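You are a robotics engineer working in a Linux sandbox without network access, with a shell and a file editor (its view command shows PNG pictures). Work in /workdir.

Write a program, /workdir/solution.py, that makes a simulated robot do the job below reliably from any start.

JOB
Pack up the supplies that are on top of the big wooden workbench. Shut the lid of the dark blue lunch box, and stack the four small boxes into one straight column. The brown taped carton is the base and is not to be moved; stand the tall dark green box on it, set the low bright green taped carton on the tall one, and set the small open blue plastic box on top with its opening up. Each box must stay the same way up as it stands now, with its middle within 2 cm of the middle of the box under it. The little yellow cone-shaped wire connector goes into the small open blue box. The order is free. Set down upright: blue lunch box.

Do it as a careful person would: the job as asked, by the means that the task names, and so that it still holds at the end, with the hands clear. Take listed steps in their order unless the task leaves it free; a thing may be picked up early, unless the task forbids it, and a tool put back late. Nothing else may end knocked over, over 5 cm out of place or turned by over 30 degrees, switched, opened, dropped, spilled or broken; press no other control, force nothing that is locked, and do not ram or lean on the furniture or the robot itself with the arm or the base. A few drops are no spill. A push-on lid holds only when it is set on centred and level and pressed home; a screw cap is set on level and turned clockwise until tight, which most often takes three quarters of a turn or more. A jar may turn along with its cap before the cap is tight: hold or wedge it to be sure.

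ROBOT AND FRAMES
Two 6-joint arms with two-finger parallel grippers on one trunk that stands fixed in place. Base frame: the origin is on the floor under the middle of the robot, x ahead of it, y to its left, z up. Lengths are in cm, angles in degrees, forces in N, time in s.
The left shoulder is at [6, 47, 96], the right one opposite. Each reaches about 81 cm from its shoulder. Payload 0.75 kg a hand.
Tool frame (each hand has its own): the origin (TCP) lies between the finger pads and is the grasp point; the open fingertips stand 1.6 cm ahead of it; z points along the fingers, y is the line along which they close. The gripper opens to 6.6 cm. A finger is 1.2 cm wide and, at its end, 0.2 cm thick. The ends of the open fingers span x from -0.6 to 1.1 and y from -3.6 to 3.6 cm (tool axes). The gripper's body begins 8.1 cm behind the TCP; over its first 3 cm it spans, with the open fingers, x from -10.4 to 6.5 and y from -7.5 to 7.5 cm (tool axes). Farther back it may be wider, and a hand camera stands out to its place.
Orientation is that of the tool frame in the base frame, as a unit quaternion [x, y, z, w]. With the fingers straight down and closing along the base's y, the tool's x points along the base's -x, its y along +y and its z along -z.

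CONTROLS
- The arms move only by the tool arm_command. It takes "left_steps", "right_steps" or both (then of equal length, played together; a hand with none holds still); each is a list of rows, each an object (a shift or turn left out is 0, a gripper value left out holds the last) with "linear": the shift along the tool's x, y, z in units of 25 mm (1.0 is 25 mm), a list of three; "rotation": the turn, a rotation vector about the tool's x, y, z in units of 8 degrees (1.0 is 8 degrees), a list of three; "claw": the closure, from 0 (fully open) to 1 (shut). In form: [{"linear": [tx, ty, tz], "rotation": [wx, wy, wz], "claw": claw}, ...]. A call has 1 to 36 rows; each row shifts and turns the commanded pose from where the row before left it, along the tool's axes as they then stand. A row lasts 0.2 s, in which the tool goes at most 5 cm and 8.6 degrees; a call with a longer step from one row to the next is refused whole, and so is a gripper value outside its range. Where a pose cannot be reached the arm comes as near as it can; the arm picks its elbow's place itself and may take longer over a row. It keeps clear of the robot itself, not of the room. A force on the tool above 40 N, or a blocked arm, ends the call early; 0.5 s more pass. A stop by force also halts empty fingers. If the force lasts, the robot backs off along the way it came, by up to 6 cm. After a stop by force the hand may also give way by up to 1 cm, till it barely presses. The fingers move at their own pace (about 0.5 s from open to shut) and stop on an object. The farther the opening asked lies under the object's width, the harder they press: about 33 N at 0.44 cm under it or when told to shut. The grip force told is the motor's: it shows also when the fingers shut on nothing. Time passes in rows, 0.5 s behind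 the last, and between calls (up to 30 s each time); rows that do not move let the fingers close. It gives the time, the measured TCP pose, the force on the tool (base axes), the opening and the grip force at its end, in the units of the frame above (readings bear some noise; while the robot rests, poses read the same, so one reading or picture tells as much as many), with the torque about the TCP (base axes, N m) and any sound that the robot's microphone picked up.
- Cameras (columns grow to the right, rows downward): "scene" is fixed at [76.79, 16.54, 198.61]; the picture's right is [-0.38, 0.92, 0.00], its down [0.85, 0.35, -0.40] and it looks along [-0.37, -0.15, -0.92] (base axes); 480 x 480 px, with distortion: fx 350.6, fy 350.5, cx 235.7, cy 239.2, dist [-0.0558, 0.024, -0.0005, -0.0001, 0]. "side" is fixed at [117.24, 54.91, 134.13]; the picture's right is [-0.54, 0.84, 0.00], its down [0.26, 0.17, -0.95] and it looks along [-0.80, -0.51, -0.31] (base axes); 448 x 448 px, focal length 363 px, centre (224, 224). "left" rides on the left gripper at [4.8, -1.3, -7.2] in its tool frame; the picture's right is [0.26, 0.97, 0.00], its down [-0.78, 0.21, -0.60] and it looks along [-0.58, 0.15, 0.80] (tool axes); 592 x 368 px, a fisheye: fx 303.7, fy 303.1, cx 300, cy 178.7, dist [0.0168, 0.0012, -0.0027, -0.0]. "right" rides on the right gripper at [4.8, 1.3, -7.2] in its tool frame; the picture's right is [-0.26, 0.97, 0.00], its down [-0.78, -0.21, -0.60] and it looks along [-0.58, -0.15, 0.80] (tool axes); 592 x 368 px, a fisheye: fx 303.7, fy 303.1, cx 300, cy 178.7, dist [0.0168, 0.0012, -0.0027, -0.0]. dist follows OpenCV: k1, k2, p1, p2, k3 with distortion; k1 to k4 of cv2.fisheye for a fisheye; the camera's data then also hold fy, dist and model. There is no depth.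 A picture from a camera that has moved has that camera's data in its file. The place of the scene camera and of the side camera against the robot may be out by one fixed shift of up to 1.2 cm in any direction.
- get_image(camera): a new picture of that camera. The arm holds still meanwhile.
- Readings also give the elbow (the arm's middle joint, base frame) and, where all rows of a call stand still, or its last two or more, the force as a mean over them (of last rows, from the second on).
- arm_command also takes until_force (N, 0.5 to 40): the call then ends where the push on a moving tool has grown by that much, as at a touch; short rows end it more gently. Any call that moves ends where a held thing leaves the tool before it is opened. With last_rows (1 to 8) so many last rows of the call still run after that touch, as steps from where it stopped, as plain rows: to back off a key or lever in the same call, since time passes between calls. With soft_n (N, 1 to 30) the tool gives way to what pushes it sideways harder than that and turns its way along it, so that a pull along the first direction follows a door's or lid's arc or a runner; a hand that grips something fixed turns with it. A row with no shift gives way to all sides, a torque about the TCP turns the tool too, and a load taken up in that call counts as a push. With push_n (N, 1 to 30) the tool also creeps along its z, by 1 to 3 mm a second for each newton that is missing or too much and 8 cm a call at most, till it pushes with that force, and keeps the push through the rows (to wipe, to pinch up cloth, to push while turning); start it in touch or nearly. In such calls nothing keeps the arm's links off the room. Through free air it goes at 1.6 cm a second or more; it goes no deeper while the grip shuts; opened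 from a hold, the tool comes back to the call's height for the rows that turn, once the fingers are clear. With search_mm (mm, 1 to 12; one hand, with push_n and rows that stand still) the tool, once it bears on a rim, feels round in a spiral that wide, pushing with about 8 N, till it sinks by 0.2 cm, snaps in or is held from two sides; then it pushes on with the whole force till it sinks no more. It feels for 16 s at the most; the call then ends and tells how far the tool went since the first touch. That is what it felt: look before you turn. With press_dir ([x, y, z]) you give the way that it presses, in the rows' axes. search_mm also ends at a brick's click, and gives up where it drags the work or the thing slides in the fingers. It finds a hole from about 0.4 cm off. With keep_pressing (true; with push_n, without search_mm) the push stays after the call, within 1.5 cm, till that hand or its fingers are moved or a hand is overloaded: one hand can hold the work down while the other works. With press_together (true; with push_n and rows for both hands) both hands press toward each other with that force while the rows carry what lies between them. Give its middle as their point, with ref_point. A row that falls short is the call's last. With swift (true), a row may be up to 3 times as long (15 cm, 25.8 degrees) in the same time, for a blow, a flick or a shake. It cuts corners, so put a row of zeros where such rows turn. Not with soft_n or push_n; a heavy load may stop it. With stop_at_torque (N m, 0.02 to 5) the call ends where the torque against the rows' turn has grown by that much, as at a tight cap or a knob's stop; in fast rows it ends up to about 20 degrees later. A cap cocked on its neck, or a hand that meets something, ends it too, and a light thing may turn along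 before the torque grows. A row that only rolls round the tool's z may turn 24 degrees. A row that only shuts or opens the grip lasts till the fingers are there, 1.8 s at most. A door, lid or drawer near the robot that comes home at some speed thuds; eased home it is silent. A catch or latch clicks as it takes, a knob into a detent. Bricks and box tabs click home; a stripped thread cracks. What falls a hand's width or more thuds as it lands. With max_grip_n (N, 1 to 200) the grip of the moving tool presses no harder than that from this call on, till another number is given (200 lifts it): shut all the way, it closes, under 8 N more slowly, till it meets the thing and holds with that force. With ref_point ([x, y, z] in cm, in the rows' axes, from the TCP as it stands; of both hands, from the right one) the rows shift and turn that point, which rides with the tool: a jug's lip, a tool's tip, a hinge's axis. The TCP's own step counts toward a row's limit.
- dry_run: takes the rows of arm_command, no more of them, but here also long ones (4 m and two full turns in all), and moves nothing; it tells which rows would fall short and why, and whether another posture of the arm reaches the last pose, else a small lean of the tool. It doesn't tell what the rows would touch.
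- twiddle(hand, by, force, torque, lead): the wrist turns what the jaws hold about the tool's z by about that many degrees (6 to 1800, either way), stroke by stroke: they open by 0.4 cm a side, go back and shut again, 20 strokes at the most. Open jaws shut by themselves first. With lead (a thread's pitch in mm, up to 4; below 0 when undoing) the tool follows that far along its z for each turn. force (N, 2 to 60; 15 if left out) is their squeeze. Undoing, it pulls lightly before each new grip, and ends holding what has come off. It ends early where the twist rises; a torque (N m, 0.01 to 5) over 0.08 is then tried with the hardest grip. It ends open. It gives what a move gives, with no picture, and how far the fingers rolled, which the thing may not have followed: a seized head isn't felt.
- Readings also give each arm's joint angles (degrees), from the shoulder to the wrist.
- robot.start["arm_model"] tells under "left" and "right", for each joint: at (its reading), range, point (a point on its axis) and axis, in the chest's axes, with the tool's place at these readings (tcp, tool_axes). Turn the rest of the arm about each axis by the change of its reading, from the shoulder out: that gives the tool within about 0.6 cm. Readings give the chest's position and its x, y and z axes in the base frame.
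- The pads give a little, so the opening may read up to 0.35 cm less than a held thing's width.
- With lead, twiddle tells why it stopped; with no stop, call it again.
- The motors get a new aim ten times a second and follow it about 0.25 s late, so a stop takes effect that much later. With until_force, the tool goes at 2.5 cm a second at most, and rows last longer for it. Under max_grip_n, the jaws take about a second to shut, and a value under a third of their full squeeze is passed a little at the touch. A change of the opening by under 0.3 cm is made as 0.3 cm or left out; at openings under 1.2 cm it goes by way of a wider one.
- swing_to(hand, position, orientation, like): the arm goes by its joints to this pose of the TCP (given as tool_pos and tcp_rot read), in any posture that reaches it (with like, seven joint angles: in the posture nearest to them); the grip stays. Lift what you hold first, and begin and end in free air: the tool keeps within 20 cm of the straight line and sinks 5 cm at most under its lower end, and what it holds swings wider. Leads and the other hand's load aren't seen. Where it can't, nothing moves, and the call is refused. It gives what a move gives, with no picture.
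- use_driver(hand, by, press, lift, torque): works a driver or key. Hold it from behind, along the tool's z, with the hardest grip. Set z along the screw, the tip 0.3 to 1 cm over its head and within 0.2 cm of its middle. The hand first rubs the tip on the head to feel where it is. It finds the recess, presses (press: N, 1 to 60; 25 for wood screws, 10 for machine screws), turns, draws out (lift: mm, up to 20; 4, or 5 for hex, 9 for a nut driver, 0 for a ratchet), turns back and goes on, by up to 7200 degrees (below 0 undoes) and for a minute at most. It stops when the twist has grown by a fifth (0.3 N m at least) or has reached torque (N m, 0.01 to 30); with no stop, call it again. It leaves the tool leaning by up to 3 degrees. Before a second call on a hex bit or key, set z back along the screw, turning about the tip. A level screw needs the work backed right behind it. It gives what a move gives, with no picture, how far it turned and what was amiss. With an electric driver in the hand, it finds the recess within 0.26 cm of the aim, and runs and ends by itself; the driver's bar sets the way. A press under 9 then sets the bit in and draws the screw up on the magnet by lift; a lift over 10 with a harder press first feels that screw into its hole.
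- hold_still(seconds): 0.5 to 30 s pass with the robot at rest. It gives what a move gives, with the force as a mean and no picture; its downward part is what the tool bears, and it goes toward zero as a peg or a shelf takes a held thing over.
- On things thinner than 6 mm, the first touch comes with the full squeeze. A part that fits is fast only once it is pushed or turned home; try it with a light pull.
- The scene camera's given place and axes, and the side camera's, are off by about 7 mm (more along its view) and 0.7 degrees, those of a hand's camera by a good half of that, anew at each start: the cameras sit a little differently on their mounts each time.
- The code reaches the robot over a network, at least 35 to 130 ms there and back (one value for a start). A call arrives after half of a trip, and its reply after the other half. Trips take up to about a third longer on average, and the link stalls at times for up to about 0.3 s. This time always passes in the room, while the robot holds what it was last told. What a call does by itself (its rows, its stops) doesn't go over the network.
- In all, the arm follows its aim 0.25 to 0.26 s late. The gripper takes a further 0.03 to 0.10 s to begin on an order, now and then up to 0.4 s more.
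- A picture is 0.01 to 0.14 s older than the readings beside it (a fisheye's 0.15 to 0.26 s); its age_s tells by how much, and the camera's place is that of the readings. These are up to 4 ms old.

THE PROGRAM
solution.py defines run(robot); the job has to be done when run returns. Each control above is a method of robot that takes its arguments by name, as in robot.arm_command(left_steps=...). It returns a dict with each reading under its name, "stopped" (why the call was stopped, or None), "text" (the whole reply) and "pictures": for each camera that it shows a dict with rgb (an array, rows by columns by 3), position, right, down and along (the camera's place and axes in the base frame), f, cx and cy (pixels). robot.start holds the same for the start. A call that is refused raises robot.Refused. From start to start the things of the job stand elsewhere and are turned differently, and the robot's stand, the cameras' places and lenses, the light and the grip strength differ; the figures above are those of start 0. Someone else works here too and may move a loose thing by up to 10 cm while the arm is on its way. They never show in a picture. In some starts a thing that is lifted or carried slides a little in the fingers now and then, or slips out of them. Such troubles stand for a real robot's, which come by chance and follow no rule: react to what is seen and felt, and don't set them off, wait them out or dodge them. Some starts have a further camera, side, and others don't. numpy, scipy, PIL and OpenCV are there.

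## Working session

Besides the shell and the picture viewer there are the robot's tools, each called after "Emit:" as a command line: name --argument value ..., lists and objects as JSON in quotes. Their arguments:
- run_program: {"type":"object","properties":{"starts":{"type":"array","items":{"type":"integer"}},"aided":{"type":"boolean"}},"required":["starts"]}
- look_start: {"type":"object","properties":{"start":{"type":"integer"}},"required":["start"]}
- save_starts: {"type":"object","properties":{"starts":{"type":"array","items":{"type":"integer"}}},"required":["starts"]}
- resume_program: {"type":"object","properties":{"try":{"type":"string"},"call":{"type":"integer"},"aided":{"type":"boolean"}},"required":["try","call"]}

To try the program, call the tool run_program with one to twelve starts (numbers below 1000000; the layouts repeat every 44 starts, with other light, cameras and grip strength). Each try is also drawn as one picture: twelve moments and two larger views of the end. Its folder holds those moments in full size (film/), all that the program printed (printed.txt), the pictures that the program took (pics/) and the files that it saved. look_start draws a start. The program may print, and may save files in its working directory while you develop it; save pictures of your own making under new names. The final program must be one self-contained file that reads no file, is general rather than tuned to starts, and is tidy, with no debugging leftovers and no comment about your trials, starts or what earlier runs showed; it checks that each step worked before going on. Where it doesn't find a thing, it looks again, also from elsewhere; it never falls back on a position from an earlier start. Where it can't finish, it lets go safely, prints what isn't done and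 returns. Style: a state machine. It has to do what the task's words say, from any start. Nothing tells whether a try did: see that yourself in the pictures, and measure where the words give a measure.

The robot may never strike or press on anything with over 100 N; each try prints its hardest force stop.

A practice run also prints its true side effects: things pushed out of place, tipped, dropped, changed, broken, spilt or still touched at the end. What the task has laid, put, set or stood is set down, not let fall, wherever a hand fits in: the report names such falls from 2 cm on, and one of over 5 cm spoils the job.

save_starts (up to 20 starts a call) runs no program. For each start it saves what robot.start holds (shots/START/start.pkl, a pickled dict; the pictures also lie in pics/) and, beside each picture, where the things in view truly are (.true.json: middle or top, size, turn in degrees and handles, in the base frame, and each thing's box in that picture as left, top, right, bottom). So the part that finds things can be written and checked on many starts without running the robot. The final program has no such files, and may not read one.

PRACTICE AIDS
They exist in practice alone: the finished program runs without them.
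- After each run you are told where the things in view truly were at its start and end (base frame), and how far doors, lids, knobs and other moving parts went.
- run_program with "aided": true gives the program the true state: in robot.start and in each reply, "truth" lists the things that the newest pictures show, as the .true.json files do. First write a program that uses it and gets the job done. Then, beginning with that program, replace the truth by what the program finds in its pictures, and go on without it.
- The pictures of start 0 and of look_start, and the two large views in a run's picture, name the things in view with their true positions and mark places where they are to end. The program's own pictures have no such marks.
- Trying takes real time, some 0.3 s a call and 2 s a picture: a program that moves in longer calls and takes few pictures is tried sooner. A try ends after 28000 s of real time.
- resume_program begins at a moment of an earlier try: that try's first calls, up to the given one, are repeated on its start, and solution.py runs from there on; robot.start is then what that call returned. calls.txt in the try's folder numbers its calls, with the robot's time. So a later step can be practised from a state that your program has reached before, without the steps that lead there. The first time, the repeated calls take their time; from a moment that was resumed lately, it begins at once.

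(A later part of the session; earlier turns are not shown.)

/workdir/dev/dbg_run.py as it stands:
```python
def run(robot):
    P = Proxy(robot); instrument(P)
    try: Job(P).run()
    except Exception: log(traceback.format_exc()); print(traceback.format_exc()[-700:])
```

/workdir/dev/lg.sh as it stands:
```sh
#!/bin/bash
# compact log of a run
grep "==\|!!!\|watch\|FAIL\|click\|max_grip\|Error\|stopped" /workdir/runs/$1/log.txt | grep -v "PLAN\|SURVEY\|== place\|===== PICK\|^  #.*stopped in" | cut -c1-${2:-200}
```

```bash
cd /workdir/dev; ./lg.sh 031_start1 125 | grep -v '^!!!! the .* arm stopped' | head -80
```

```text
===== ALIGN cpu 4
===== LID cpu 5
  #19 t40 r 2 [ 30.85 -51.25 121.9 ] q [-10 -25  85   0 100   0] F [5 0 3] w 0.04 0.0 {'max_grip_n': 10}  
    == touched at -0.6 above goal (3.5,)
  #34 t79 r 5 [ 56.78 -39.52  99.13] q [10 22 75 -4 69  5] F [15  1 29] w 0.04 0.0   ['heard: click']
== right tall dark green box pitch 12 [-0.   0.   3.5] gate 8.0 (array([ 49.36,   2.44, 103.5 ]), 61) brown carton
  #58 t120 r 2 [ 64.43  -7.44 101.59] q [ 45  47  55 -87  44  91] F [-10 -10   2] w 5.85 22.4 {'max_grip_n': 25}  
===== STACK cpu 10
  #61 t127 r swing_to [ 64.36  -7.29 103.19] q [ 46  47  52 -81  45  85] F [-7 -9 -2] w 5.85 22.1  stopped (right hand): the 
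  #64 t130 r swing_to [ 63.79  -7.27 102.37] q [ 46  46  53 -80  46  84] F [-20 -19  -5] w 5.85 22.2  stopped (right hand): t
  #66 t132 r swing_to [ 63.81  -7.36 102.19] q [ 46  46  53 -79  46  84] F [-3 -4 -2] w 5.85 22.4  stopped (right hand): the 
  #69 t134 r swing_to [ 63.72  -7.35 101.64] q [ 46  46  55 -79  45  84] F [-14 -16  -2] w 5.85 22.8  stopped (right hand): t
  #71 t136 r swing_to [ 63.67  -7.31 101.62] q [ 46  46  55 -79  45  84] F [ 0 -1 -2] w 5.85 22.3  stopped (right hand): the 
  #73 t138 r swing_to [ 63.63  -7.34 101.58] q [ 46  46  55 -80  45  84] F [-3 -4 -1] w 5.85 22.8  stopped (right hand): the 
  #75 t141 r swing_to [ 63.58  -7.35 101.59] q [ 46  46  55 -80  45  84] F [-1 -1 -1] w 5.85 22.5  stopped (right hand): the 
  #77 t143 r swing_to [ 63.55  -7.39 101.56] q [ 46  46  56 -80  45  84] F [-2 -4 -1] w 5.85 22.3  stopped (right hand): the 
  #79 t145 r swing_to [ 63.53  -7.41 101.56] q [ 46  46  56 -80  45  84] F [-1 -3 -2] w 5.85 22.8  stopped (right hand): the 
  #81 t147 r swing_to [ 63.5   -7.42 101.56] q [ 46  46  56 -79  45  84] F [ 0 -2 -1] w 5.85 22.6  stopped (right hand): the 
  #83 t149 r swing_to [ 63.48  -7.48 101.57] q [ 46  46  56 -80  45  84] F [-4 -6 -1] w 5.85 22.7  stopped (right hand): the 
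  #85 t151 r swing_to [ 63.45  -7.5  101.58] q [ 46  45  56 -79  45  84] F [-1 -1  0] w 5.85 22.7  stopped (right hand): the 
===== RECOVER cpu 11
    == touched at -3.2 above goal (7,)
===== SEARCH cpu 15
===== ALIGN cpu 19
== right tall dark green box pitch 12 [-0.   0.   3.5] gate 8.0 (array([ 49.36,   2.44, 103.5 ]), 61) brown carton
  #130 t240 r 2 [ 64.63  -7.22 101.68] q [ 44  46  58 -89  40  92] F [-10  -8   3] w 5.85 22.4 {'max_grip_n': 25}  
  #133 t246 r swing_to [ 64.65  -7.22 102.72] q [ 45  46  56 -85  40  86] F [-4 -3 -2] w 5.85 23.1  stopped (right hand): the
===== STACK cpu 22
  #136 t251 r swing_to [ 64.75  -7.27 102.84] q [ 44  45  56 -84  40  86] F [-7 -8 -3] w 5.85 22.8  stopped (right hand): the
  #138 t253 r swing_to [ 64.64  -7.29 102.45] q [ 44  45  56 -83  40  86] F [-3 -4  0] w 5.85 22.2  stopped (right hand): the
  #140 t256 r swing_to [ 64.55  -7.35 102.06] q [ 44  45  56 -82  40  86] F [ 0 -1 -2] w 5.85 22.3  stopped (right hand): the
  #142 t258 r swing_to [ 64.47  -7.37 101.85] q [ 44  45  56 -81  40  85] F [-3 -2 -1] w 5.85 22.7  stopped (right hand): the
  #144 t260 r swing_to [ 64.39  -7.38 101.82] q [ 44  45  56 -81  40  85] F [-1  0  0] w 5.85 22.2  stopped (right hand): the
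  #146 t262 r swing_to [ 64.3   -7.35 101.77] q [ 45  45  57 -81  40  84] F [ 0  0 -1] w 5.85 22.5  stopped (right hand): the
  #148 t264 r swing_to [ 64.25  -7.36 101.76] q [ 45  45  57 -81  40  84] F [ 1 -1 -1] w 5.85 22.5  stopped (right hand): the
  #150 t266 r swing_to [ 64.24  -7.36 101.77] q [ 45  45  57 -81  40  84] F [-1 -2 -1] w 5.85 22.3  stopped (right hand): the
  #152 t268 r swing_to [ 64.21  -7.37 101.77] q [ 45  45  57 -81  40  84] F [ 0 -1  0] w 5.85 22.2  stopped (right hand): the
  #154 t270 r swing_to [ 64.14  -7.4  101.74] q [ 45  45  57 -81  40  84] F [ 0 -1  0] w 5.85 22.4  stopped (right hand): the
  #156 t272 r swing_to [ 64.1   -7.44 101.76] q [ 45  45  57 -81  40  85] F [8 7 1] w 5.85 22.7  stopped (right hand): the fo
  #158 t274 r swing_to [ 64.05  -7.41 101.75] q [ 45  44  58 -81  40  84] F [ 0 -2 -1] w 5.85 22.9  stopped (right hand): the
===== RECOVER cpu 23
    == touched at -3.2 above goal (7,)
===== ALIGN cpu 25
== right tall dark green box pitch 16 [-1.12  0.    3.5 ] gate 6.9 (array([ 49.36,   2.44, 103.5 ]), 61) brown carton
  #213 t380 r 2 [ 64.    -7.39 101.6 ] q [ 45  44  58 -81  40  85] F [-18 -16   2] w 5.85 22.5 {'max_grip_n': 25}  
===== STACK cpu 38
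  #216 t387 r swing_to [ 64.04  -7.33 102.94] q [ 45  44  55 -76  41  78] F [-4 -4 -2] w 5.85 22.4  stopped (right hand): the
  #218 t389 r swing_to [ 63.95  -7.35 102.68] q [ 45  44  55 -75  41  78] F [-4 -4 -2] w 5.85 22.5  stopped (right hand): the
  #220 t391 r swing_to [ 63.87  -7.38 102.36] q [ 45  44  56 -74  41  78] F [-3 -4 -2] w 5.85 22.1  stopped (right hand): the
  #223 t394 r swing_to [ 63.71  -7.66 102.01] q [ 44  43  57 -74  40  77] F [-19 -21  -5] w 5.85 22.1  stopped (right hand): 
  #226 t397 r swing_to [ 63.26  -7.72 101.71] q [ 45  42  59 -74  40  78] F [-20 -20  -5] w 5.85 21.5  stopped (right hand): 
  #229 t400 r swing_to [ 62.96  -7.88 101.62] q [ 45  42  60 -74  40  79] F [-20 -20  -3] w 5.85 22.2  stopped (right hand): 
    watch off [-2.5  -2.87  4.73] lean 1.9 d25 el23 ERR prior [-0.17 -0.31 -0.49] seen [-0.16  0.24  0.33] fused [0.04 0.24 0
    watch off [-0.09 -0.16  1.23] lean 0.4 d27 el30 ERR prior [0.03 0.37 0.4 ] seen [-0.03  0.26  0.22] fused [-0.05  0.26  0
    == touched at 0.1 above goal ()
    watch off [-0.08 -0.28  0.15] lean 0.8 d28 el31 ERR prior [-0.01  0.29  0.13] seen [0.06 0.17 0.13] fused [0.02 0.17 0.15
    watch off [-0.1  -0.26  0.14] lean 0.5 d28 el31 ERR prior [0.02 0.17 0.  ] seen [-0.15  0.17  0.23] fused [0.   0.17 0.14
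===== SEARCH cpu 50
== left bright green carton pitch 28 [-2.4  0.   0.9] gate 6.2 (array([ 49.26,   2.18, 113.  ]), -74) tall dark green box
    sight left bright green carton FAIL err [-0.1  -0.01 -0.11  2.62  0.36  0.8  -1.67  0.53 -0.12] rel [-9.32  0.04  4.55] t
!!!! the bright green carton does not show in front of the fingers
===== RECOVER cpu 57
===== ALIGN cpu 62
== left bright green carton pitch 28 [-2.4  0.   0.9] gate 6.2 (array([ 49.27,   2.17, 113.  ]), -81) tall dark green box
  #290 t544 l 2 [49.88 14.01 92.42] q [ 52  28  97 -78  48 114] F [-9 12  3] w 4.91 17.9 {'max_grip_n': 20}  
===== STACK cpu 70
!!!! the bright green carton slipped out of the fingers
===== RECOVER cpu 71
===== SEARCH cpu 73
!!!! the bright green carton is not to be found
===== RECOVER cpu 76
===== SEARCH cpu 81
!!!! the bright green carton is not to be found
===== RECOVER cpu 88
===== SEARCH cpu 93
!!!! the bright green carton is not to be found
===== FINISH cpu 97
```

```bash
cd /workdir/dev; grep -v "follow miss\|^!!!! the .* arm stopped\|survey\|fit \|sight" ../runs/031_start12/log.txt | cut -c1-135 | sed -n 8,150p
```

```text
===== PLAN cpu 4
===== ALIGN cpu 4
  #6 t11 l 2 [ 31.02  51.65 122.33] q [-10 -26  85   0 100   0] F [ 2  0 -1] w 6.6 0.1   
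  #7 t15 l 16 [ 37.72  24.83 112.75] q [ 35 -14  98   1  64  -1] F [1 1 8] w 6.6 0.1   
  #8 pic left
  #9 t20 l 16 [ 30.98  51.58 122.16] q [-10 -25  85   0 100   0] F [ 4 -2 -7] w 6.6 0.0   
  #10 t21 r 2 [ 31.07 -51.39 122.55] q [-10 -25  84   0 100   1] F [ 2  1 -1] w 6.6 0.0   
  #11 t24 r 14 [ 45.98 -27.01 119.46] q [27 -3 75  0 72  0] F [-10  -6  -6] w 6.6 0.1   
  #12 pic right
  #13 t29 r 15 [ 30.98 -51.31 121.86] q [-10 -25  85   0 100   0] F [11  0 12] w 6.6 0.0   
===== PLAN cpu 6
===== LID cpu 6
  #14 t33 r 2 [ 30.87 -51.32 121.8 ] q [-10 -25  85   0 100   0] F [ 5 -4  3] w 0.0 9.4 {'max_grip_n': 10}  
  #15 t40 r 30 [ 42.76 -33.7  104.91] q [ 34 -18 128 -57  35  69] F [0 2 7] w 0.0 9.2   
  #16 pic scene
    missing []
  #17 t49 r 36 [ 57.17 -33.63 104.51] q [ 19  14  81 -14  55  21] F [-18  -6  -8] w 0.0 9.6   
  #18 t52 r 13 [ 61.64 -33.61 101.6 ] q [16 28 62 -9 68 15] F [-24  -7  -8] w 0.0 9.4   
  #19 t54 r 9 [ 61.73 -33.84  99.85] q [ 16  28  64 -10  65  16] F [4 1 7] w 0.0 9.2   
  #20 t56 r 6 [ 61.79 -33.66  99.6 ] q [16 29 64 -9 64 16] F [ 6  1 11] w 0.0 9.3   
  #21 t58 r 7 [ 61.9  -33.65  99.52] q [ 16  28  65 -10  63  16] F [15  4 17] w 0.0 9.2   
    == touched at -0.5 above goal (3.5,)
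  #22 t60 r 5 [ 61.89 -33.64  99.56] q [ 16  28  65 -10  63  16] F [-4 -2  6] w 0.0 9.0   
  #23 t62 r 5 [ 61.88 -33.64  99.57] q [ 16  28  65 -10  63  16] F [ 3  0 11] w 0.0 9.3   
  #24 t63 r 5 [ 61.82 -33.65  99.57] q [ 16  28  65 -10  63  16] F [-1 -2 10] w 0.0 9.5   
  #25 t65 r 5 [ 61.79 -33.67  99.55] q [ 16  28  65 -10  64  16] F [-3 -2 11] w 0.0 8.8   
  #26 t66 r 5 [ 61.78 -33.67  99.53] q [ 16  28  65 -10  64  16] F [11  3 19] w 0.0 9.1   
  #27 t68 r 5 [ 61.78 -33.68  99.5 ] q [ 16  28  65 -10  64  16] F [13  1 21] w 0.0 9.4   
  #28 t70 r 5 [ 61.77 -33.69  99.49] q [ 16  28  65 -10  64  16] F [ 8  2 23] w 0.0 9.4   
  #29 t72 r 5 [ 61.74 -33.67  99.61] q [ 16  28  65 -10  64  16] F [-12  -4  -4] w 0.0 0.0  stopped in row 5 (right hand): the force on
  #30 t72 r swing_to [ 61.73 -33.68  99.65] q [ 16  28  65 -10  64  16] F [5 1 0] w 0.0 0.1   
  #31 t74 r 7 [ 61.64 -33.72 101.3 ] q [16 28 62 -9 67 15] F [-20  -5  -9] w 0.0 0.0   
!!!! the lid's catch did not click
===== RECOVER cpu 7
  #32 t79 r 18 [ 30.93 -51.54 122.05] q [-10 -25  85   0 100   0] F [11  0 12] w 0.0 0.1   
===== SURVEY cpu 7
  #33 pic scene
    missing []
===== PLAN cpu 9
===== ALIGN cpu 9
  #34 t82 l 2 [ 30.66  51.49 122.66] q [-10 -26  84   0 101   0] F [0 0 0] w 6.6 0.1   
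  #35 t86 l 16 [ 37.5   24.92 112.75] q [ 35 -15  98   1  64  -1] F [2 1 7] w 6.6 0.1   
  #36 pic left
  #37 t90 l 16 [ 31.18  51.56 122.09] q [-10 -25  84   0 100   0] F [ 2 -2 -9] w 6.6 0.1   
  #38 t92 r 2 [ 30.77 -51.53 121.93] q [-10 -26  85   0 100   0] F [ 6 -2  3] w 6.6 0.0   
  #39 t95 r 16 [ 51.28 -24.29 115.18] q [27  8 69  0 68  1] F [-15  -7 -10] w 6.6 0.0   
  #40 pic right
  #41 t100 r 16 [ 30.92 -51.34 121.87] q [-10 -25  85   0 100   0] F [10  1 12] w 6.6 0.1   
===== PLAN cpu 10
===== LID cpu 10
  #42 t104 r 2 [ 30.8  -51.4  121.78] q [-10 -26  86   0 100   0] F [6 1 7] w 0.0 2.4 {'max_grip_n': 10}  
  #43 t108 r 17 [ 60.34 -35.83 104.15] q [15 24 63 -9 70 14] F [-19  -5  -6] w 0.0 1.7   
  #44 t109 r swing_to [ 61.09 -34.67 103.14] q [16 26 62 -9 69 15] F [-20  -6  -5] w 0.0 2.3   
  #45 t110 r swing_to [ 61.71 -33.67 102.  ] q [16 28 60 -9 68 15] F [-22  -6  -7] w 0.0 2.8   
  #46 t111 r 2 [ 61.75 -33.63 102.03] q [16 28 60 -9 68 15] F [-20  -7  -6] w 0.0 2.2   
  #47 pic scene
    missing []
  #48 t113 r 5 [ 61.69 -33.64 101.58] q [16 28 61 -9 68 15] F [3 1 6] w 0.0 2.1   
  #49 t116 r 8 [ 61.74 -33.94  99.87] q [16 29 64 -9 66 16] F [7 2 6] w 0.0 2.0   
  #50 t118 r 8 [ 61.77 -33.66  99.61] q [16 28 65 -9 64 16] F [14  2  7] w 0.0 2.2   
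  #51 t120 r 7 [ 61.92 -33.63  99.57] q [ 16  28  65 -10  63  16] F [ 4  1 11] w 0.0 2.1   
    == touched at -0.6 above goal (3.5,)
  #52 t122 r 5 [ 61.92 -33.63  99.55] q [ 16  28  65 -10  63  16] F [ 9  3 12] w 0.0 2.2   
  #53 t123 r 6 [ 61.92 -33.63  99.55] q [ 16  28  65 -10  63  16] F [12  3 16] w 0.0 2.5   
  #54 t125 r 5 [ 61.92 -33.64  99.52] q [ 16  28  65 -10  63  16] F [19  5 20] w 0.0 2.6   
  #55 t127 r 5 [ 61.91 -33.64  99.52] q [ 16  28  65 -10  63  16] F [14  4 19] w 0.0 2.8   
  #56 t128 r 5 [ 61.92 -33.63  99.49] q [ 16  28  66 -10  62  16] F [20  6 25] w 0.0 2.1   
  #57 t130 r 5 [ 61.9  -33.64  99.48] q [ 16  28  66 -10  62  16] F [23  6 28] w 0.0 2.8   
  #58 t132 r 5 [ 61.89 -33.65  99.46] q [ 16  28  66 -10  62  16] F [19  5 26] w 0.0 2.7   
  #59 t133 r 5 [ 61.85 -33.64  99.6 ] q [ 16  28  66 -10  62  16] F [-11  -4  -1] w 0.0 0.0  stopped in row 3 (right hand): the force o
  #60 t134 r swing_to [ 61.84 -33.63  99.62] q [ 16  28  66 -10  62  16] F [5 1 0] w 0.0 0.0   
  #61 t136 r 8 [ 61.64 -33.63 100.85] q [16 28 63 -9 66 15] F [-23  -7  -8] w 0.0 0.1   
  #62 t137 r swing_to [ 61.51 -33.68 101.68] q [16 28 61 -9 68 15] F [-23  -7  -8] w 0.0 0.1   
  #63 t138 r 2 [ 61.59 -33.64 101.68] q [16 28 61 -9 68 15] F [-23  -6  -7] w 0.0 0.0   
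!!!! the lid's catch did not click
===== RECOVER cpu 11
  #64 t139 r swing_to [ 61.47 -33.68 101.62] q [16 28 61 -9 69 15] F [21  7  2] w 0.0 0.0   
  #65 t140 r swing_to [ 60.9  -34.69 102.83] q [16 26 62 -9 70 15] F [24  8  4] w 0.0 0.2   
  #66 t144 r 17 [ 31.18 -51.27 121.84] q [-10 -25  85   0 100   0] F [10 -2 11] w 0.0 0.0   
===== SURVEY cpu 11
  #67 pic scene
    missing []
===== PLAN cpu 13
===== ALIGN cpu 13
  #68 t147 l 2 [ 30.89  51.56 122.43] q [-10 -25  84  -1 100   0] F [0 2 0] w 6.6 0.1   
  #69 t151 l 15 [ 40.19  23.41 115.1 ] q [34 -3 79  1 80 -1] F [-8  7 -6] w 6.6 0.0   
  #70 pic left
  #71 t155 l 15 [ 31.25  51.13 121.87] q [ -9 -25  85  -1 101   1] F [8 0 7] w 6.6 0.2   
  #72 t158 r 2 [ 31.02 -51.25 121.73] q [-10 -25  86   0 100   0] F [1 1 2] w 6.6 0.1   
  #73 t162 r 16 [ 51.3  -24.22 115.25] q [27  8 68 -1 69  1] F [-16  -9 -10] w 6.6 0.0   
  #74 pic right
  #75 t166 r 16 [ 30.9  -51.29 121.96] q [-10 -25  85   0 100   0] F [11  0 11] w 6.6 0.0   
===== PLAN cpu 15
===== LID cpu 15
  #76 t170 r 2 [ 30.78 -51.3  121.9 ] q [-10 -26  85   0 100   0] F [6 0 6] w 0.0 1.6 {'max_grip_n': 10}  
  #77 t174 r 18 [ 61.01 -34.61 103.17] q [16 26 62 -9 69 15] F [-17  -5  -4] w 0.0 1.8   
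  #78 t175 r swing_to [ 61.64 -33.69 101.91] q [16 28 61 -9 68 16] F [-21  -7  -5] w 0.0 2.0   
  #79 t176 r 2 [ 61.69 -33.53 101.93] q [ 17  28  61 -10  68  16] F [-20  -6  -6] w 0.0 1.7   
  #80 pic scene
    missing []
  #81 t179 r 5 [ 61.64 -33.69 101.38] q [16 28 62 -9 68 15] F [7 4 6] w 0.0 1.9   
  #82 t181 r 8 [ 61.73 -33.9   99.78] q [ 16  29  64 -10  65  16] F [6 3 7] w 0.0 1.9   
  #83 t183 r 7 [ 61.76 -33.66  99.57] q [16 29 65 -9 64 16] F [20  5 11] w 0.0 1.8   
  #84 t185 r 7 [ 61.82 -33.63  99.53] q [ 16  28  66 -10  63  16] F [15  5 17] w 0.0 1.8   
    == touched at -0.6 above goal (3.5,)
  #85 t187 r 5 [ 61.82 -33.63  99.55] q [ 16  28  66 -10  63  16] F [-1  0  7] w 0.0 1.6   
  #86 t188 r 5 [ 61.82 -33.63  99.53] q [ 16  28  66 -10  63  16] F [19  6 18] w 0.0 1.0   
  #87 t190 r 5 [ 61.82 -33.63  99.54] q [ 16  28  66 -10  63  16] F [10  4 17] w 0.0 1.6   
  #88 t192 r 5 [ 61.82 -33.64  99.53] q [ 16  28  66 -10  63  16] F [ 0  0 14] w 0.0 2.3   
  #89 t193 r 5 [ 61.77 -33.66  99.5 ] q [ 16  28  66 -10  62  16] F [-4 -1 13] w 0.0 1.8   
  #90 t195 r 5 [ 61.73 -33.7   99.49] q [ 16  28  66 -10  62  16] F [19  5 25] w 0.0 1.4   
  #91 t197 r 5 [ 61.72 -33.71  99.46] q [16 28 66 -9 62 16] F [14  4 26] w 0.0 1.9   
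  #92 t198 r 5 [ 61.77 -33.72  99.45] q [ 16  28  66 -10  62  16] F [22  4 32] w 0.0 1.9   
  #93 t200 r 5 [ 61.66 -33.74  99.15] q [16 28 67 -9 62 16] F [17  4 31] w 0.0 2.0   ['heard: click']
  #94 t203 r 14 [ 61.66 -33.76 101.65] q [16 28 61 -9 68 15] F [-23  -7  -8] w 0.0 1.6   
===== SURVEY cpu 16
  #95 t204 r swing_to [ 61.54 -33.87 101.62] q [16 28 61 -8 69 15] F [20  6  3] w 0.0 1.7   
  #96 t205 r swing_to [ 60.96 -34.89 102.83] q [15 26 62 -8 70 14] F [26  7  5] w 0.0 2.1   
  #97 t209 r 17 [ 31.05 -51.49 121.9 ] q [-10 -25  85   0 100   0] F [10  0 12] w 0.0 1.9   
  #98 pic scene
    missing []
===== PLAN cpu 17
===== PICK cpu 17
== left wire connector pitch 80 [ 0.13 -0.04  0.84] gate 5.0 None None
  #99 t212 l 2 [ 30.89  51.24 121.94] q [ -9 -25  85  -1 101   1] F [1 0 1] w 6.6 0.1   
  #100 t217 l 20 [ 47.86  28.84 101.25] q [ 23  -2 111   1  33  -5] F [3 0 7] w 6.6 0.0   
  #101 pic left
  #102 t234 l 2 [ 47.81  28.78 100.91] q [ 23  -2 111   1  33  -5] F [0 0 5] w 4.0 0.0   
  #103 t238 l 18 [56.52 24.27 99.09] q [25 30 62 -4 73  7] F [-20  11  -6] w 4.0 0.1   
  #104 t239 l swing_to [56.57 24.38 99.35] q [26 30 60 -4 75  7] F [-20  12  -7] w 4.0 0.2   
  #105 t240 l swing_to [57.2  24.03 98.63] q [26 36 52 -5 81 10] F [-23  12  -8] w 4.0 0.1   
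  #106 t241 l swing_to [57.31 23.99 98.45] q [26 37 50 -5 83 10] F [-23  11  -8] w 4.0 0.0   
  #107 t242 l 2 [57.3  23.99 98.43] q [26 37 50 -5 83 10] F [-23  11  -7] w 4.0 0.0   
  #108 pic left
  #109 t244 l 6 [57.41 23.89 97.25] q [26 37 52 -5 81 10] F [-3  2  4] w 4.0 0.0   
  #110 pic left
  #111 t247 l 9 [58.12 23.63 92.58] q [26 39 57 -5 73 11] F [ 3 -1  6] w 4.0 0.1   
  #112 t250 l 2 [58.05 23.64 92.18] q [26 39 58 -5 72 11] F [-2  1  3] w 1.24 8.7 {'max_grip_n': 10}  
  #113 t252 l 11 [57.96 23.7  94.82] q [26 38 55 -5 76 11] F [ 1  0 -8] w 1.24 8.7   
===== STOW cpu 34
  #114 t253 l swing_to [57.67 23.85 94.47] q [26 38 56 -5 76 11] F [ 25 -11   2] w 1.24 9.0   
  #115 t254 l swing_to [56.05 24.65 98.77] q [26 33 56 -5 81 11] F [ 23 -10   4] w 1.24 9.2   
  #116 t255 l swing_to [ 53.93  25.69 102.85] q [26 27 58 -5 85 11] F [ 22 -10   5] w 1.24 8.1   
```

```bash
cd /workdir/dev; ls; wc -l parts/*; cat mk.sh; cat lg.sh
```

```text
a.png
a1.py
a2.py
a3.py
a4.py
a5.py
a6.py
a7.py
a8.py
b.png
b1.py
b2.py
b3.py
b4.py
b5.py
b6.py
b7.py
b8.py
b9.py
c.png
c1.py
c10.py
c2.py
c3.py
c4.py
c5.py
c6.py
c7.py
c8.py
c9.py
cam.py
core0.py
cstat.py
dbg.py
dbg_run.py
e1.py
e2.py
e3.py
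e4.py
ed.py
f1.py
g1.py
g2.py
g7.py
h0.py
h1.npy
h1.py
h2.py
h3.py
h4.py
h5.py
h6.py
idx.pkl
k1.py
k2.py
k3.py
kin.py
lay.py
lg.sh
m1.png
m2.png
m3.png
mk.sh
mont.py
p0.txt
p1.txt
parts
parts_v1
parts_v2
parts_v3
pm.py
summ.py
td.py
vis.py
x1.py
x2.py
x3.py
x4.py
x5.py
x6.py
x7.py
x8.py
z1.png
zoom.py
   116 parts/10_head.py
    15 parts/15_paint.py
   149 parts/20_shapes.py
   294 parts/30_view.py
   325 parts/40_arm.py
   111 parts/50_world.py
   191 parts/55_eyes.py
   353 parts/60_plan.py
   109 parts/65_route.py
   250 parts/70_skills.py
   160 parts/80_job.py
  2073 total
#!/bin/bash
# mk.sh [experiment]  -> solution.py with debug tail
cd /workdir/dev; if [ -n "$1" ]; then cat parts/[1-8]*.py dbg.py $1 > ../solution.py; else cat parts/*.py dbg.py dbg_run.py > ../solution.py; fi; python3 -m py_compile ../solution.py && wc -l ../solution.py
#!/bin/bash
# compact log of a run
grep "==\|!!!\|watch\|FAIL\|click\|max_grip\|Error\|stopped" /workdir/runs/$1/log.txt | grep -v "PLAN\|SURVEY\|== place\|===== PICK\|^  #.*stopped in" | cut -c1-${2:-200}
```

```bash
cd /workdir/dev; cat parts/10_head.py parts/40_arm.py
```

```text
"""Shut the lunch box, put the wire connector into the open box and stack the four boxes.

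The scene camera gives the layout. A hand's own camera lines its fingers up with what it grips,
and the other hand's camera watches each box on to the column. Boxes that the stacking arm
cannot reach are passed to it by way of the bench.

Lengths are in cm, angles in degrees, forces in N. A pose is a 4 x 4 matrix in the base frame.
"""
import contextlib
import copy
import itertools
from collections import Counter
from dataclasses import dataclass
from enum import Enum, IntEnum, auto

import cv2
import numpy as np
from scipy.linalg import block_diag
from scipy.spatial.transform import Rotation

BENCH = 90.0
WORK_AREA = ((40.0, 82.0), (-64.0, 66.0))
CLUTTER_X = 77.0
X, Y, Z = np.eye(3)
RANDOM = np.random.default_rng(0)


class Trouble(Exception):
    """A step did not work out."""


class Stopped(Trouble):
    """The robot ended a move early."""


# ---------------------------------------------------------------------------------- geometry

def turn(axis, degrees):
    """Rotation matrices about axis 0, 1 or 2."""
    angle = np.radians(np.asarray(degrees, float))
    i, j = (axis + 1) % 3, (axis + 2) % 3
    matrix = np.zeros(angle.shape + (3, 3))
    matrix[..., axis, axis] = 1
    matrix[..., i, i] = matrix[..., j, j] = np.cos(angle)
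    matrix[..., j, i], matrix[..., i, j] = np.sin(angle), -np.sin(angle)
    return matrix


def pose_of(position=(0, 0, 0), axes=np.eye(3)):
    position = np.asarray(position, float)
    pose = np.zeros(np.broadcast_shapes(position.shape[:-1], axes.shape[:-2]) + (4, 4))
    pose[..., :3, :3], pose[..., :3, 3], pose[..., 3, 3] = axes, position, 1
    return pose


def inverse(pose):
    axes = np.swapaxes(pose[..., :3, :3], -1, -2)
    return pose_of(-(axes @ pose[..., :3, 3:])[..., 0], axes)


def carry(pose, points):
    """Points given in a pose's frame, in the frame around it."""
    return points @ np.swapaxes(pose[..., :3, :3], -1, -2) + pose[..., None, :3, 3]


def shifted(pose, shift):
    return pose_of(shift) @ pose


def twist(values, pivot):
    """The motion by a shift and a rotation vector (six values) about a pivot."""
    axes = Rotation.from_rotvec(values[..., 3:].reshape(-1, 3), degrees=True).as_matrix()
    axes = axes.reshape(values.shape[:-1] + (3, 3))
    return pose_of(values[..., :3] + pivot - axes @ pivot, axes)


def between(start, end):
    """The shift and the rotation vector, in base axes, from one pose to another."""
    turned = Rotation.from_matrix(end[:3, :3] @ start[:3, :3].T).as_rotvec(degrees=True)
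    return np.r_[end[:3, 3] - start[:3, 3], turned]


def wrap(angle, period=360):
    return (angle + period / 2) % period - period / 2


def heading(vector):
    return np.degrees(np.arctan2(vector[..., 1], vector[..., 0]))


def lean(pose):
    return np.degrees(np.arccos(np.clip(pose[..., 2, 2], -1, 1)))


def norm(vectors):
    return np.sqrt((np.asarray(vectors) ** 2).sum(-1))


def grid(*ranges):
    return np.stack(np.meshgrid(*ranges, indexing="ij"), -1).reshape(-1, len(ranges))


def cells(length, spacing):
    """The middles of equal cells that fill a length centred on zero."""
    count = max(1, round(length / spacing))
    return (np.arange(count) + 0.5) * length / count - length / 2


def resampled(rows, places, new_places):
    return np.transpose([np.interp(new_places, places, column) for column in rows.T])


def ramp(values, zero, one):
    return np.clip((values - zero) / (one - zero), 0, 1)


# -------------------------------------------------------------------------------------- arms

UPPER_ARM, FOREARM, HAND, ELBOW_BEND = 30.594, 30.0, 20.0, 11.31
JOINT_LIMITS = np.array([[-130, -90, 26, -168, -100, -168], [130, 66, 166, 168, 122, 168]])
COMPLIANCE = np.array([0.19, 0.19, 0.15, 0.35, 0.35, 0.35])  # degrees per N m
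DEAD_ZONE = 10.0  # of the wrist's bend, where its two rolling joints line up
WIDE_OPEN, RELEASE_OPENING = 6.6, 2.6
FINGERTIP = np.array([0.3, 0, 1.6])
REST = {"linear": [0, 0, 0]}


def links(joints):
    """The elbow, the wrist and the tool's pose, counted from the shoulder."""
    q = np.moveaxis(joints, -1, 0)
    swing = turn(2, q[0])
    elbow = (swing @ turn(1, q[1] + ELBOW_BEND))[..., 2] * UPPER_ARM
    forearm = swing @ turn(1, q[1] + q[2])
    wrist = elbow + forearm[..., 2] * FOREARM
    axes = forearm @ turn(2, q[3]) @ turn(1, q[4]) @ turn(2, q[5])
    return elbow, wrist, pose_of(wrist + axes[..., 2] * HAND, axes)


def joints_for(tool):
    """The inverse of links, with the forearm rolled by under 90 degrees; NaN out of reach."""
    wrist = tool[..., :3, 3] - tool[..., :3, 2] * HAND
    span = np.where(norm(wrist) < UPPER_ARM + FOREARM, np.maximum(norm(wrist), 1), np.nan)
    slope = np.degrees(np.arctan2(norm(wrist[..., :2]), wrist[..., 2]))
    upper, lower = (np.degrees(np.arccos(np.clip((a * a + span * span - b * b) / (2 * a * span), -1, 1)))
                    for a, b in ((UPPER_ARM, FOREARM), (FOREARM, UPPER_ARM)))
    rest = np.swapaxes(turn(2, heading(wrist)) @ turn(1, slope + lower), -1, -2) @ tool[..., :3, :3]
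    way = np.where(rest[..., 0, 2] < 0, -1, 1)[..., None]
    return np.stack([heading(wrist), slope - upper - ELBOW_BEND, upper + lower + ELBOW_BEND,
                     heading(way * rest[..., :, 2]), way[..., 0] * lean(rest),
                     heading(way * rest[..., 2, :] * [-1, 1, 1])], -1)


def flipped(joints):
    """The other posture of the wrist for the same pose."""
    return wrap(joints * [1, 1, 1, 1, -1, 1] + [0, 0, 0, 180, 0, 180])


def allowed(joints):
    return ((joints > JOINT_LIMITS[0]) & (joints < JOINT_LIMITS[1])).all(-1)


def jacobian(joints):
    """The tool's shift and turn for a degree of each joint."""
    tools = links(joints + np.r_[np.zeros((1, 6)), 0.01 * np.eye(6)])[2]
    return np.transpose([between(tools[0], tool) for tool in tools[1:]]) / 0.01


def joints_near(joints, tool, stiffness):
    """Joints near the given ones that put the TCP at the tool's place, turned nearly like it."""
    weights = np.array([30, 30, 30, 1, 1, 1])
    moved = joints.copy()
    for _ in range(3):
        slopes = np.r_[jacobian(moved) * weights[:, None], stiffness * np.eye(6)]
        misses = np.r_[between(links(moved)[2], tool) * weights, stiffness * (joints - moved)]
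        moved = moved + np.clip(np.linalg.lstsq(slopes, misses, rcond=None)[0], -10, 10)
    return moved


def hand_balls(opening):
    """The hand's outline in the tool frame, as balls (x, y, z, radius); the fingers come first."""
    fingers = [(0.3 - 0.07 * min(depth, 3) + across * (0.5 + 0.29 * depth),
                side * (opening / 2 + 0.16 + 0.41 * depth), 1.6 - depth, 0)
               for depth in (0, 1.5, 3, 4.5, 6, 7.5) for across in (-1, 1) for side in (-1, 1)]
    rail = [(0, y, -10, 2.6) for y in np.linspace(-5.5, 5.5, 5)]
    cameras = [(4.7, y, -8.2, 1.8) for y in (-1.5, 1.5)] + [(-9, 0, -12, 3.5)]
    return np.array(fingers + rail + cameras + [(4, 0, -11, 2.6), (-1, 0, -14, 3.5), (0, 0, -19, 4.5)])


def finger_edges(opening, steps):
    """Points along the four edges of each finger, from its tip: by step, edge and finger."""
    outer = hand_balls(opening)[:24, :3].reshape(6, 2, 2, 3)
    corners = np.concatenate([outer, outer * [1, 0, 1] + np.sign(outer) * Y * opening / 2], 1)
    return np.linspace(corners[0], corners[-1], steps)


def carry_balls(pose, balls):
    middles = carry(pose, balls[:, :3])
    return np.concatenate([middles, np.broadcast_to(balls[:, 3:], middles.shape[:-1] + (1,))], -1)


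class Arm:
    """One arm: where its hand truly is, and how to make its soft joints go where they should.

    The true pose is that of the joints as read plus `error` (six joint offsets and a shift),
    which is learnt from the hand's camera.
    """

    ERROR_AT_START = np.diag([0.6, 0.6, 0.8, 2.5, 2.0, 2.5, 2.0, 2.0, 0.7]) ** 2
    ERROR_PER_MOVE = np.diag([0.2, 0.2, 0.3, 0.8, 0.8, 0.8, 0.3, 0.3, 0.3]) ** 2

    def __init__(self, robot, side):
        self.robot, self.side = robot, side
        self.outward = 1 if side == "left" else -1
        self.shoulder = np.array([6.0, 47.0 * self.outward, 96.0])
        self.signs = np.where([1, 0, 0, 1, 0, 1], -self.outward, 1)
        self.home = np.array([10.0 * self.outward, -25, 85, 0, 100, 0])
        self.error, self.error_doubt = np.zeros(9), self.ERROR_AT_START
        self.extra_lag, self.stretched = np.zeros((2, 6)), 62.0
        self.load = self.grip = None
        self.clicks = 0
        self.read(robot.start)
        self.aim = self.joints_at_look = self.joints
        self.aim_known = False
        self.mount = inverse(self.pose) @ camera_pose(robot.start["pictures"][side])

    def read(self, reply):
        axes = Rotation.from_quat(reply[f"{self.side}_tcp_rot"]).as_matrix()
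        self.joints = np.delete(reply[f"{self.side}_joint angles"], 2) * self.signs
        self.joints = joints_near(self.joints, pose_of(reply[f"{self.side}_tool_pos"] - self.shoulder, axes), 0.5)
        self.opening = reply[f"{self.side}_gripper_width"]

    @property
    def origin(self):
        return self.shoulder + self.error[6:]

    @property
    def pose(self):
        return self.pose_at(self.joints)

    def pose_at(self, joints):
        return shifted(links(joints + self.error[:6])[2], self.origin)

    def joints_at(self, poses):
        return joints_for(shifted(poses, -self.origin)) - self.error[:6]

    def balls_at(self, joints, opening=None):
        """The hand and the forearm in the base frame."""
        elbow, wrist, tool = links(joints + self.error[:6])
        hand = carry_balls(tool, hand_balls(self.opening if opening is None else opening))
        forearm = elbow[..., None, :] + np.linspace(0, 0.85, 6)[:, None] * (wrist - elbow)[..., None, :]
        forearm = np.concatenate([forearm, np.full(forearm.shape[:-1] + (1,), 4.0)], -1)
        return np.concatenate([hand, forearm], -2) + np.r_[self.origin, 0]

    def blocks(self):
        """Blocks around the whole arm, for the other one to keep clear of."""
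        elbow, wrist, _ = links(self.joints)
        q = self.joints
        return [(pose_of(self.origin + elbow / 2, turn(2, q[0]) @ turn(1, q[1])), np.array([16, 9, 38])),
                (pose_of(self.origin + (elbow + wrist) / 2, turn(2, q[0]) @ turn(1, q[1] + q[2])),
                 np.array([9, 9, 38])),
                (self.pose @ pose_of((-2.5, 0, -15.5)), np.array([20, 16, 16])),
                (self.pose @ pose_of((0, 0, -3)), np.array([6, self.opening + 6, 9]))]

    def camera_doubt(self):
        """How far off the hand's pose may be (see Fit), after the way gone since the last look."""
        travel = np.abs(self.joints - self.joints_at_look).max()
        self.error_doubt = self.error_doubt + self.ERROR_PER_MOVE * np.clip(travel / 30, 0.2, 1.5)
        self.joints_at_look = self.joints
        return np.linalg.cholesky(self.error_slopes() @ self.error_doubt @ self.error_slopes().T)

    def error_slopes(self):
        return np.c_[jacobian(self.joints + self.error[:6]), np.eye(6, 3)]

    def correct(self, pose, covariance):
        """Take in a better estimate of the hand's pose."""
        slopes = self.error_slopes()
        before = slopes @ self.error_doubt @ slopes.T
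        gain = self.error_doubt @ slopes.T @ np.linalg.inv(before)
        for _ in range(3):
            self.error = self.error + gain @ between(self.pose, pose)
        self.error_doubt = self.error_doubt - 0.9 * gain @ (before - covariance) @ gain.T

    def forget_error(self):
        self.error, self.error_doubt = np.zeros(9), self.ERROR_AT_START

    def lag(self, joints, ways):
        """How far weight and friction keep each joint from its aim after a move that way."""
        weight = self.load.weight if self.load else 0
        lever = np.sin(np.radians([joints[1] + ELBOW_BEND, joints[1] + joints[2]])) @ [1, 0.6]
        lever += weight * norm(links(joints)[2][:2, 3]) / 30
        sag = np.array([-0.05, 0.35 + 1.05 * lever, 0.33 + 0.4 * weight, 0, 0, 0])
        friction = np.array([0.24, 0.66 + 0.35 * abs(lever), 0.53, 0.35, 0.35, 0.3])
        rising, falling = self.extra_lag
        return sag + (rising + falling) / 2 + ways * ((rising - falling) / 2 - friction)

    def aims_along(self, path):
        """What to command so that the joints follow a path, and the way each one goes last."""
        lag, ways = np.where([0, 1, 1, 0, 0, 0], self.lag(path[0], 0), path[0] - self.aim), np.zeros(6)
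        aims = [self.aim]
        for before, after in zip(path[:-1], path[1:]):
            moving = np.abs(after - before) > 0.02
            ways = np.where(moving, np.sign(after - before), ways)
            lag = np.where(moving, self.lag(after, ways), lag)
            aims += [before - lag, after - lag] if len(aims) == 1 else [after - lag]
        return np.array(aims), ways

    def awkward(self, path):
        """Which steps of a path are better made by the joints than by rows.

        Rows fall short at the wrist's dead point. Where the arm is stretched and the shoulder and
        the elbow turn against each other, their friction reads as a great force and stops them.
        """
        moves, middles = np.diff(path, axis=0), (path[:-1] + path[1:]) / 2
        opposed = (moves[:, 1] * moves[:, 2] < 0) & (middles[:, 2] < self.stretched)
        return opposed | (np.abs(middles[:, 4]) < DEAD_ZONE)

    @staticmethod
    def rows_along(aims, pace):
        """Rows of at most `pace` cm each that start and end gently."""
        tools = links(aims)[2]
        steps = np.max([norm(np.diff(tools[:, :3, 3], axis=0)) / pace,
                        norm(np.diff(aims, axis=0)) / min(1.5 * pace + 1, 5.5),
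                        np.abs(np.diff(aims[:, 1:], axis=0).sum(-1)) / 6], axis=0)
        done = np.r_[0, np.cumsum(steps + 1e-6)]
        count = int(np.ceil(done[-1])) + 2
        speeds = np.minimum(1, 0.45 * np.minimum(np.arange(count, 0, -1), np.arange(count) + 1))
        marks = np.r_[0, np.cumsum(speeds)] * done[-1] / speeds.sum()
        tools = links(resampled(aims, done, marks))[2]
        moves = [between(np.eye(4), move) for move in inverse(tools[:-1]) @ tools[1:]]
        return [{"linear": (move[:3] / 2.5).tolist(), "rotation": (move[3:] / 8).tolist()}
                for move in moves]

    def heed(self, reply):
        """Take in the reply to a move, and raise what went wrong in it."""
        self.read(reply)
        self.clicks += "click" in reply["text"]
        stopped = reply["stopped"] or "out of reach" in reply["text"] and "short of its aim"
        if stopped:
            self.aim, self.aim_known = self.joints, False
        if self.load and not self.load.fills(self.opening):
            lost, self.load = self.load, None
            lost.pose = lost.stood_under(self.pose @ self.grip)
            raise Trouble(f"the {lost.name} slipped out of the fingers")
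        if stopped:
            raise Stopped(f"the {self.side} arm stopped: {stopped}")

    def send(self, rows, **options):
        for first in range(0, len(rows), 36):
            self.heed(self.robot.arm_command(**{f"{self.side}_steps": rows[first:first + 36]}, **options))

    def glide(self, aims, pace):
        self.aim = aims[-1]
        self.send(self.rows_along(aims, pace) + [REST] * 2)

    def swing(self, aim):
        """Go by the joints, which also settles where the command stands; whether it was done."""
        tool = shifted(links(aim)[2], self.shoulder)
        try:
            reply = self.robot.swing_to(
                hand=self.side, position=tool[:3, 3].tolist(),
                orientation=Rotation.from_matrix(tool[:3, :3]).as_quat().tolist(),
                like=np.insert(aim * self.signs, 2, 0).tolist())
        except self.robot.Refused:
            return False
        self.aim, self.aim_known = aim, True
        self.heed(reply)
        return True

    def follow(self, path, pace, touching=False):
        """Go along a path of joints, and learn from where they come to rest."""
        if not self.aim_known:
            self.swing(self.joints - self.lag(self.joints, 0))
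        aims, ways = self.aims_along(path)
        awkward = self.awkward(np.r_[path[:1], path])
        awkward[0] = awkward[1]
        cuts = np.r_[0, np.flatnonzero(np.diff(awkward)) + 1, len(awkward)]
        for first, last in zip(cuts[:-1], cuts[1:]):
            if not awkward[first]:
                self.glide(aims[first:last + 1], pace)
                continue
            for index in [*range(first + 1, last, max(int(pace), 1)), last]:
                if not self.swing(aims[index]):
                    self.glide(np.array([self.aim, aims[index]]), pace)
        if awkward[-1]:
            self.send([REST] * 2)
        if not touching:
            miss = (self.joints - path[-1]) * np.where([0, 0, 0, 1, 0, 1], not awkward[-1], 1)
            self.extra_lag += 0.6 * np.clip(miss, -0.8, 0.8) * [ways > 0, ways < 0]
            self.aim_known &= np.abs(miss).max() < 2

    def persist(self, path_from_here, pace, touching=False):
        """Follow a path and go on after a stop, the more often if it may be due to friction."""
        for tries in itertools.count(1):
            try:
                return self.follow(path_from_here(), pace, touching)
            except Stopped:
                self.stretched = min(max(self.stretched, self.joints[2] + 6), 80)
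                if tries >= (12 if self.joints[2] < 66 else 3):
                    raise

    def line(self, goals):
        """The joints along the straight ways from pose to pose."""
        path = [self.joints]
        for goal in np.reshape(goals, (-1, 4, 4)):
            begin = self.pose_at(path[-1])
            move = between(begin, goal)
            count = int(max(norm(move[:3]), norm(move[3:]) / 3)) + 1
            for share in np.arange(1, count + 1) / count:
                pose = shifted(twist(move * share, begin[:3, 3]) @ begin, -self.origin)
                path.append(joints_near(path[-1] + self.error[:6], pose, 0.15) - self.error[:6])
        if not allowed(path[-1]):
            raise Trouble(f"the {self.side} arm cannot reach that far")

    def slide(self, goal, pace=1.0, within=0.3):
        """Go straight to a pose, and make up for what the joints fall short of it."""
        for _ in range(3):
            self.persist(lambda: self.line(goal), pace)
            if norm(between(self.pose, goal)[:3]) < within:
                return
        if norm(between(self.pose, goal)[:3]) > within + 0.7:
            raise Trouble(f"something holds up the {self.side} arm")

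    def touch_down(self, goal, farthest=2.0, step=0.4):
        """Sink to a pose and on below it, until something holds the hand up by more than a step."""
        for depth in np.arange(step, farthest + step, step):
            self.persist(lambda: self.line(shifted(goal, -depth * Z)), 0.6, touching=True)
            if self.pose[2, 3] > goal[2, 3] - depth + step + 0.05:
                return
        raise Trouble(f"the {self.side} hand meets nothing under it")

    def press(self, force):
        """Bear down with about this force, by aiming the soft joints beyond where they are."""
        give = COMPLIANCE * np.degrees(-force / 100) * jacobian(self.joints)[2]
        aim = self.joints + give - self.lag(self.joints, np.clip(4 * give, -1, 1))
        self.glide(np.array([self.aim, aim]), 0.5)

    def set_opening(self, opening, **options):
        self.send([{"claw": float(np.clip(1 - opening / WIDE_OPEN, 0, 1))}, REST], **options)
```

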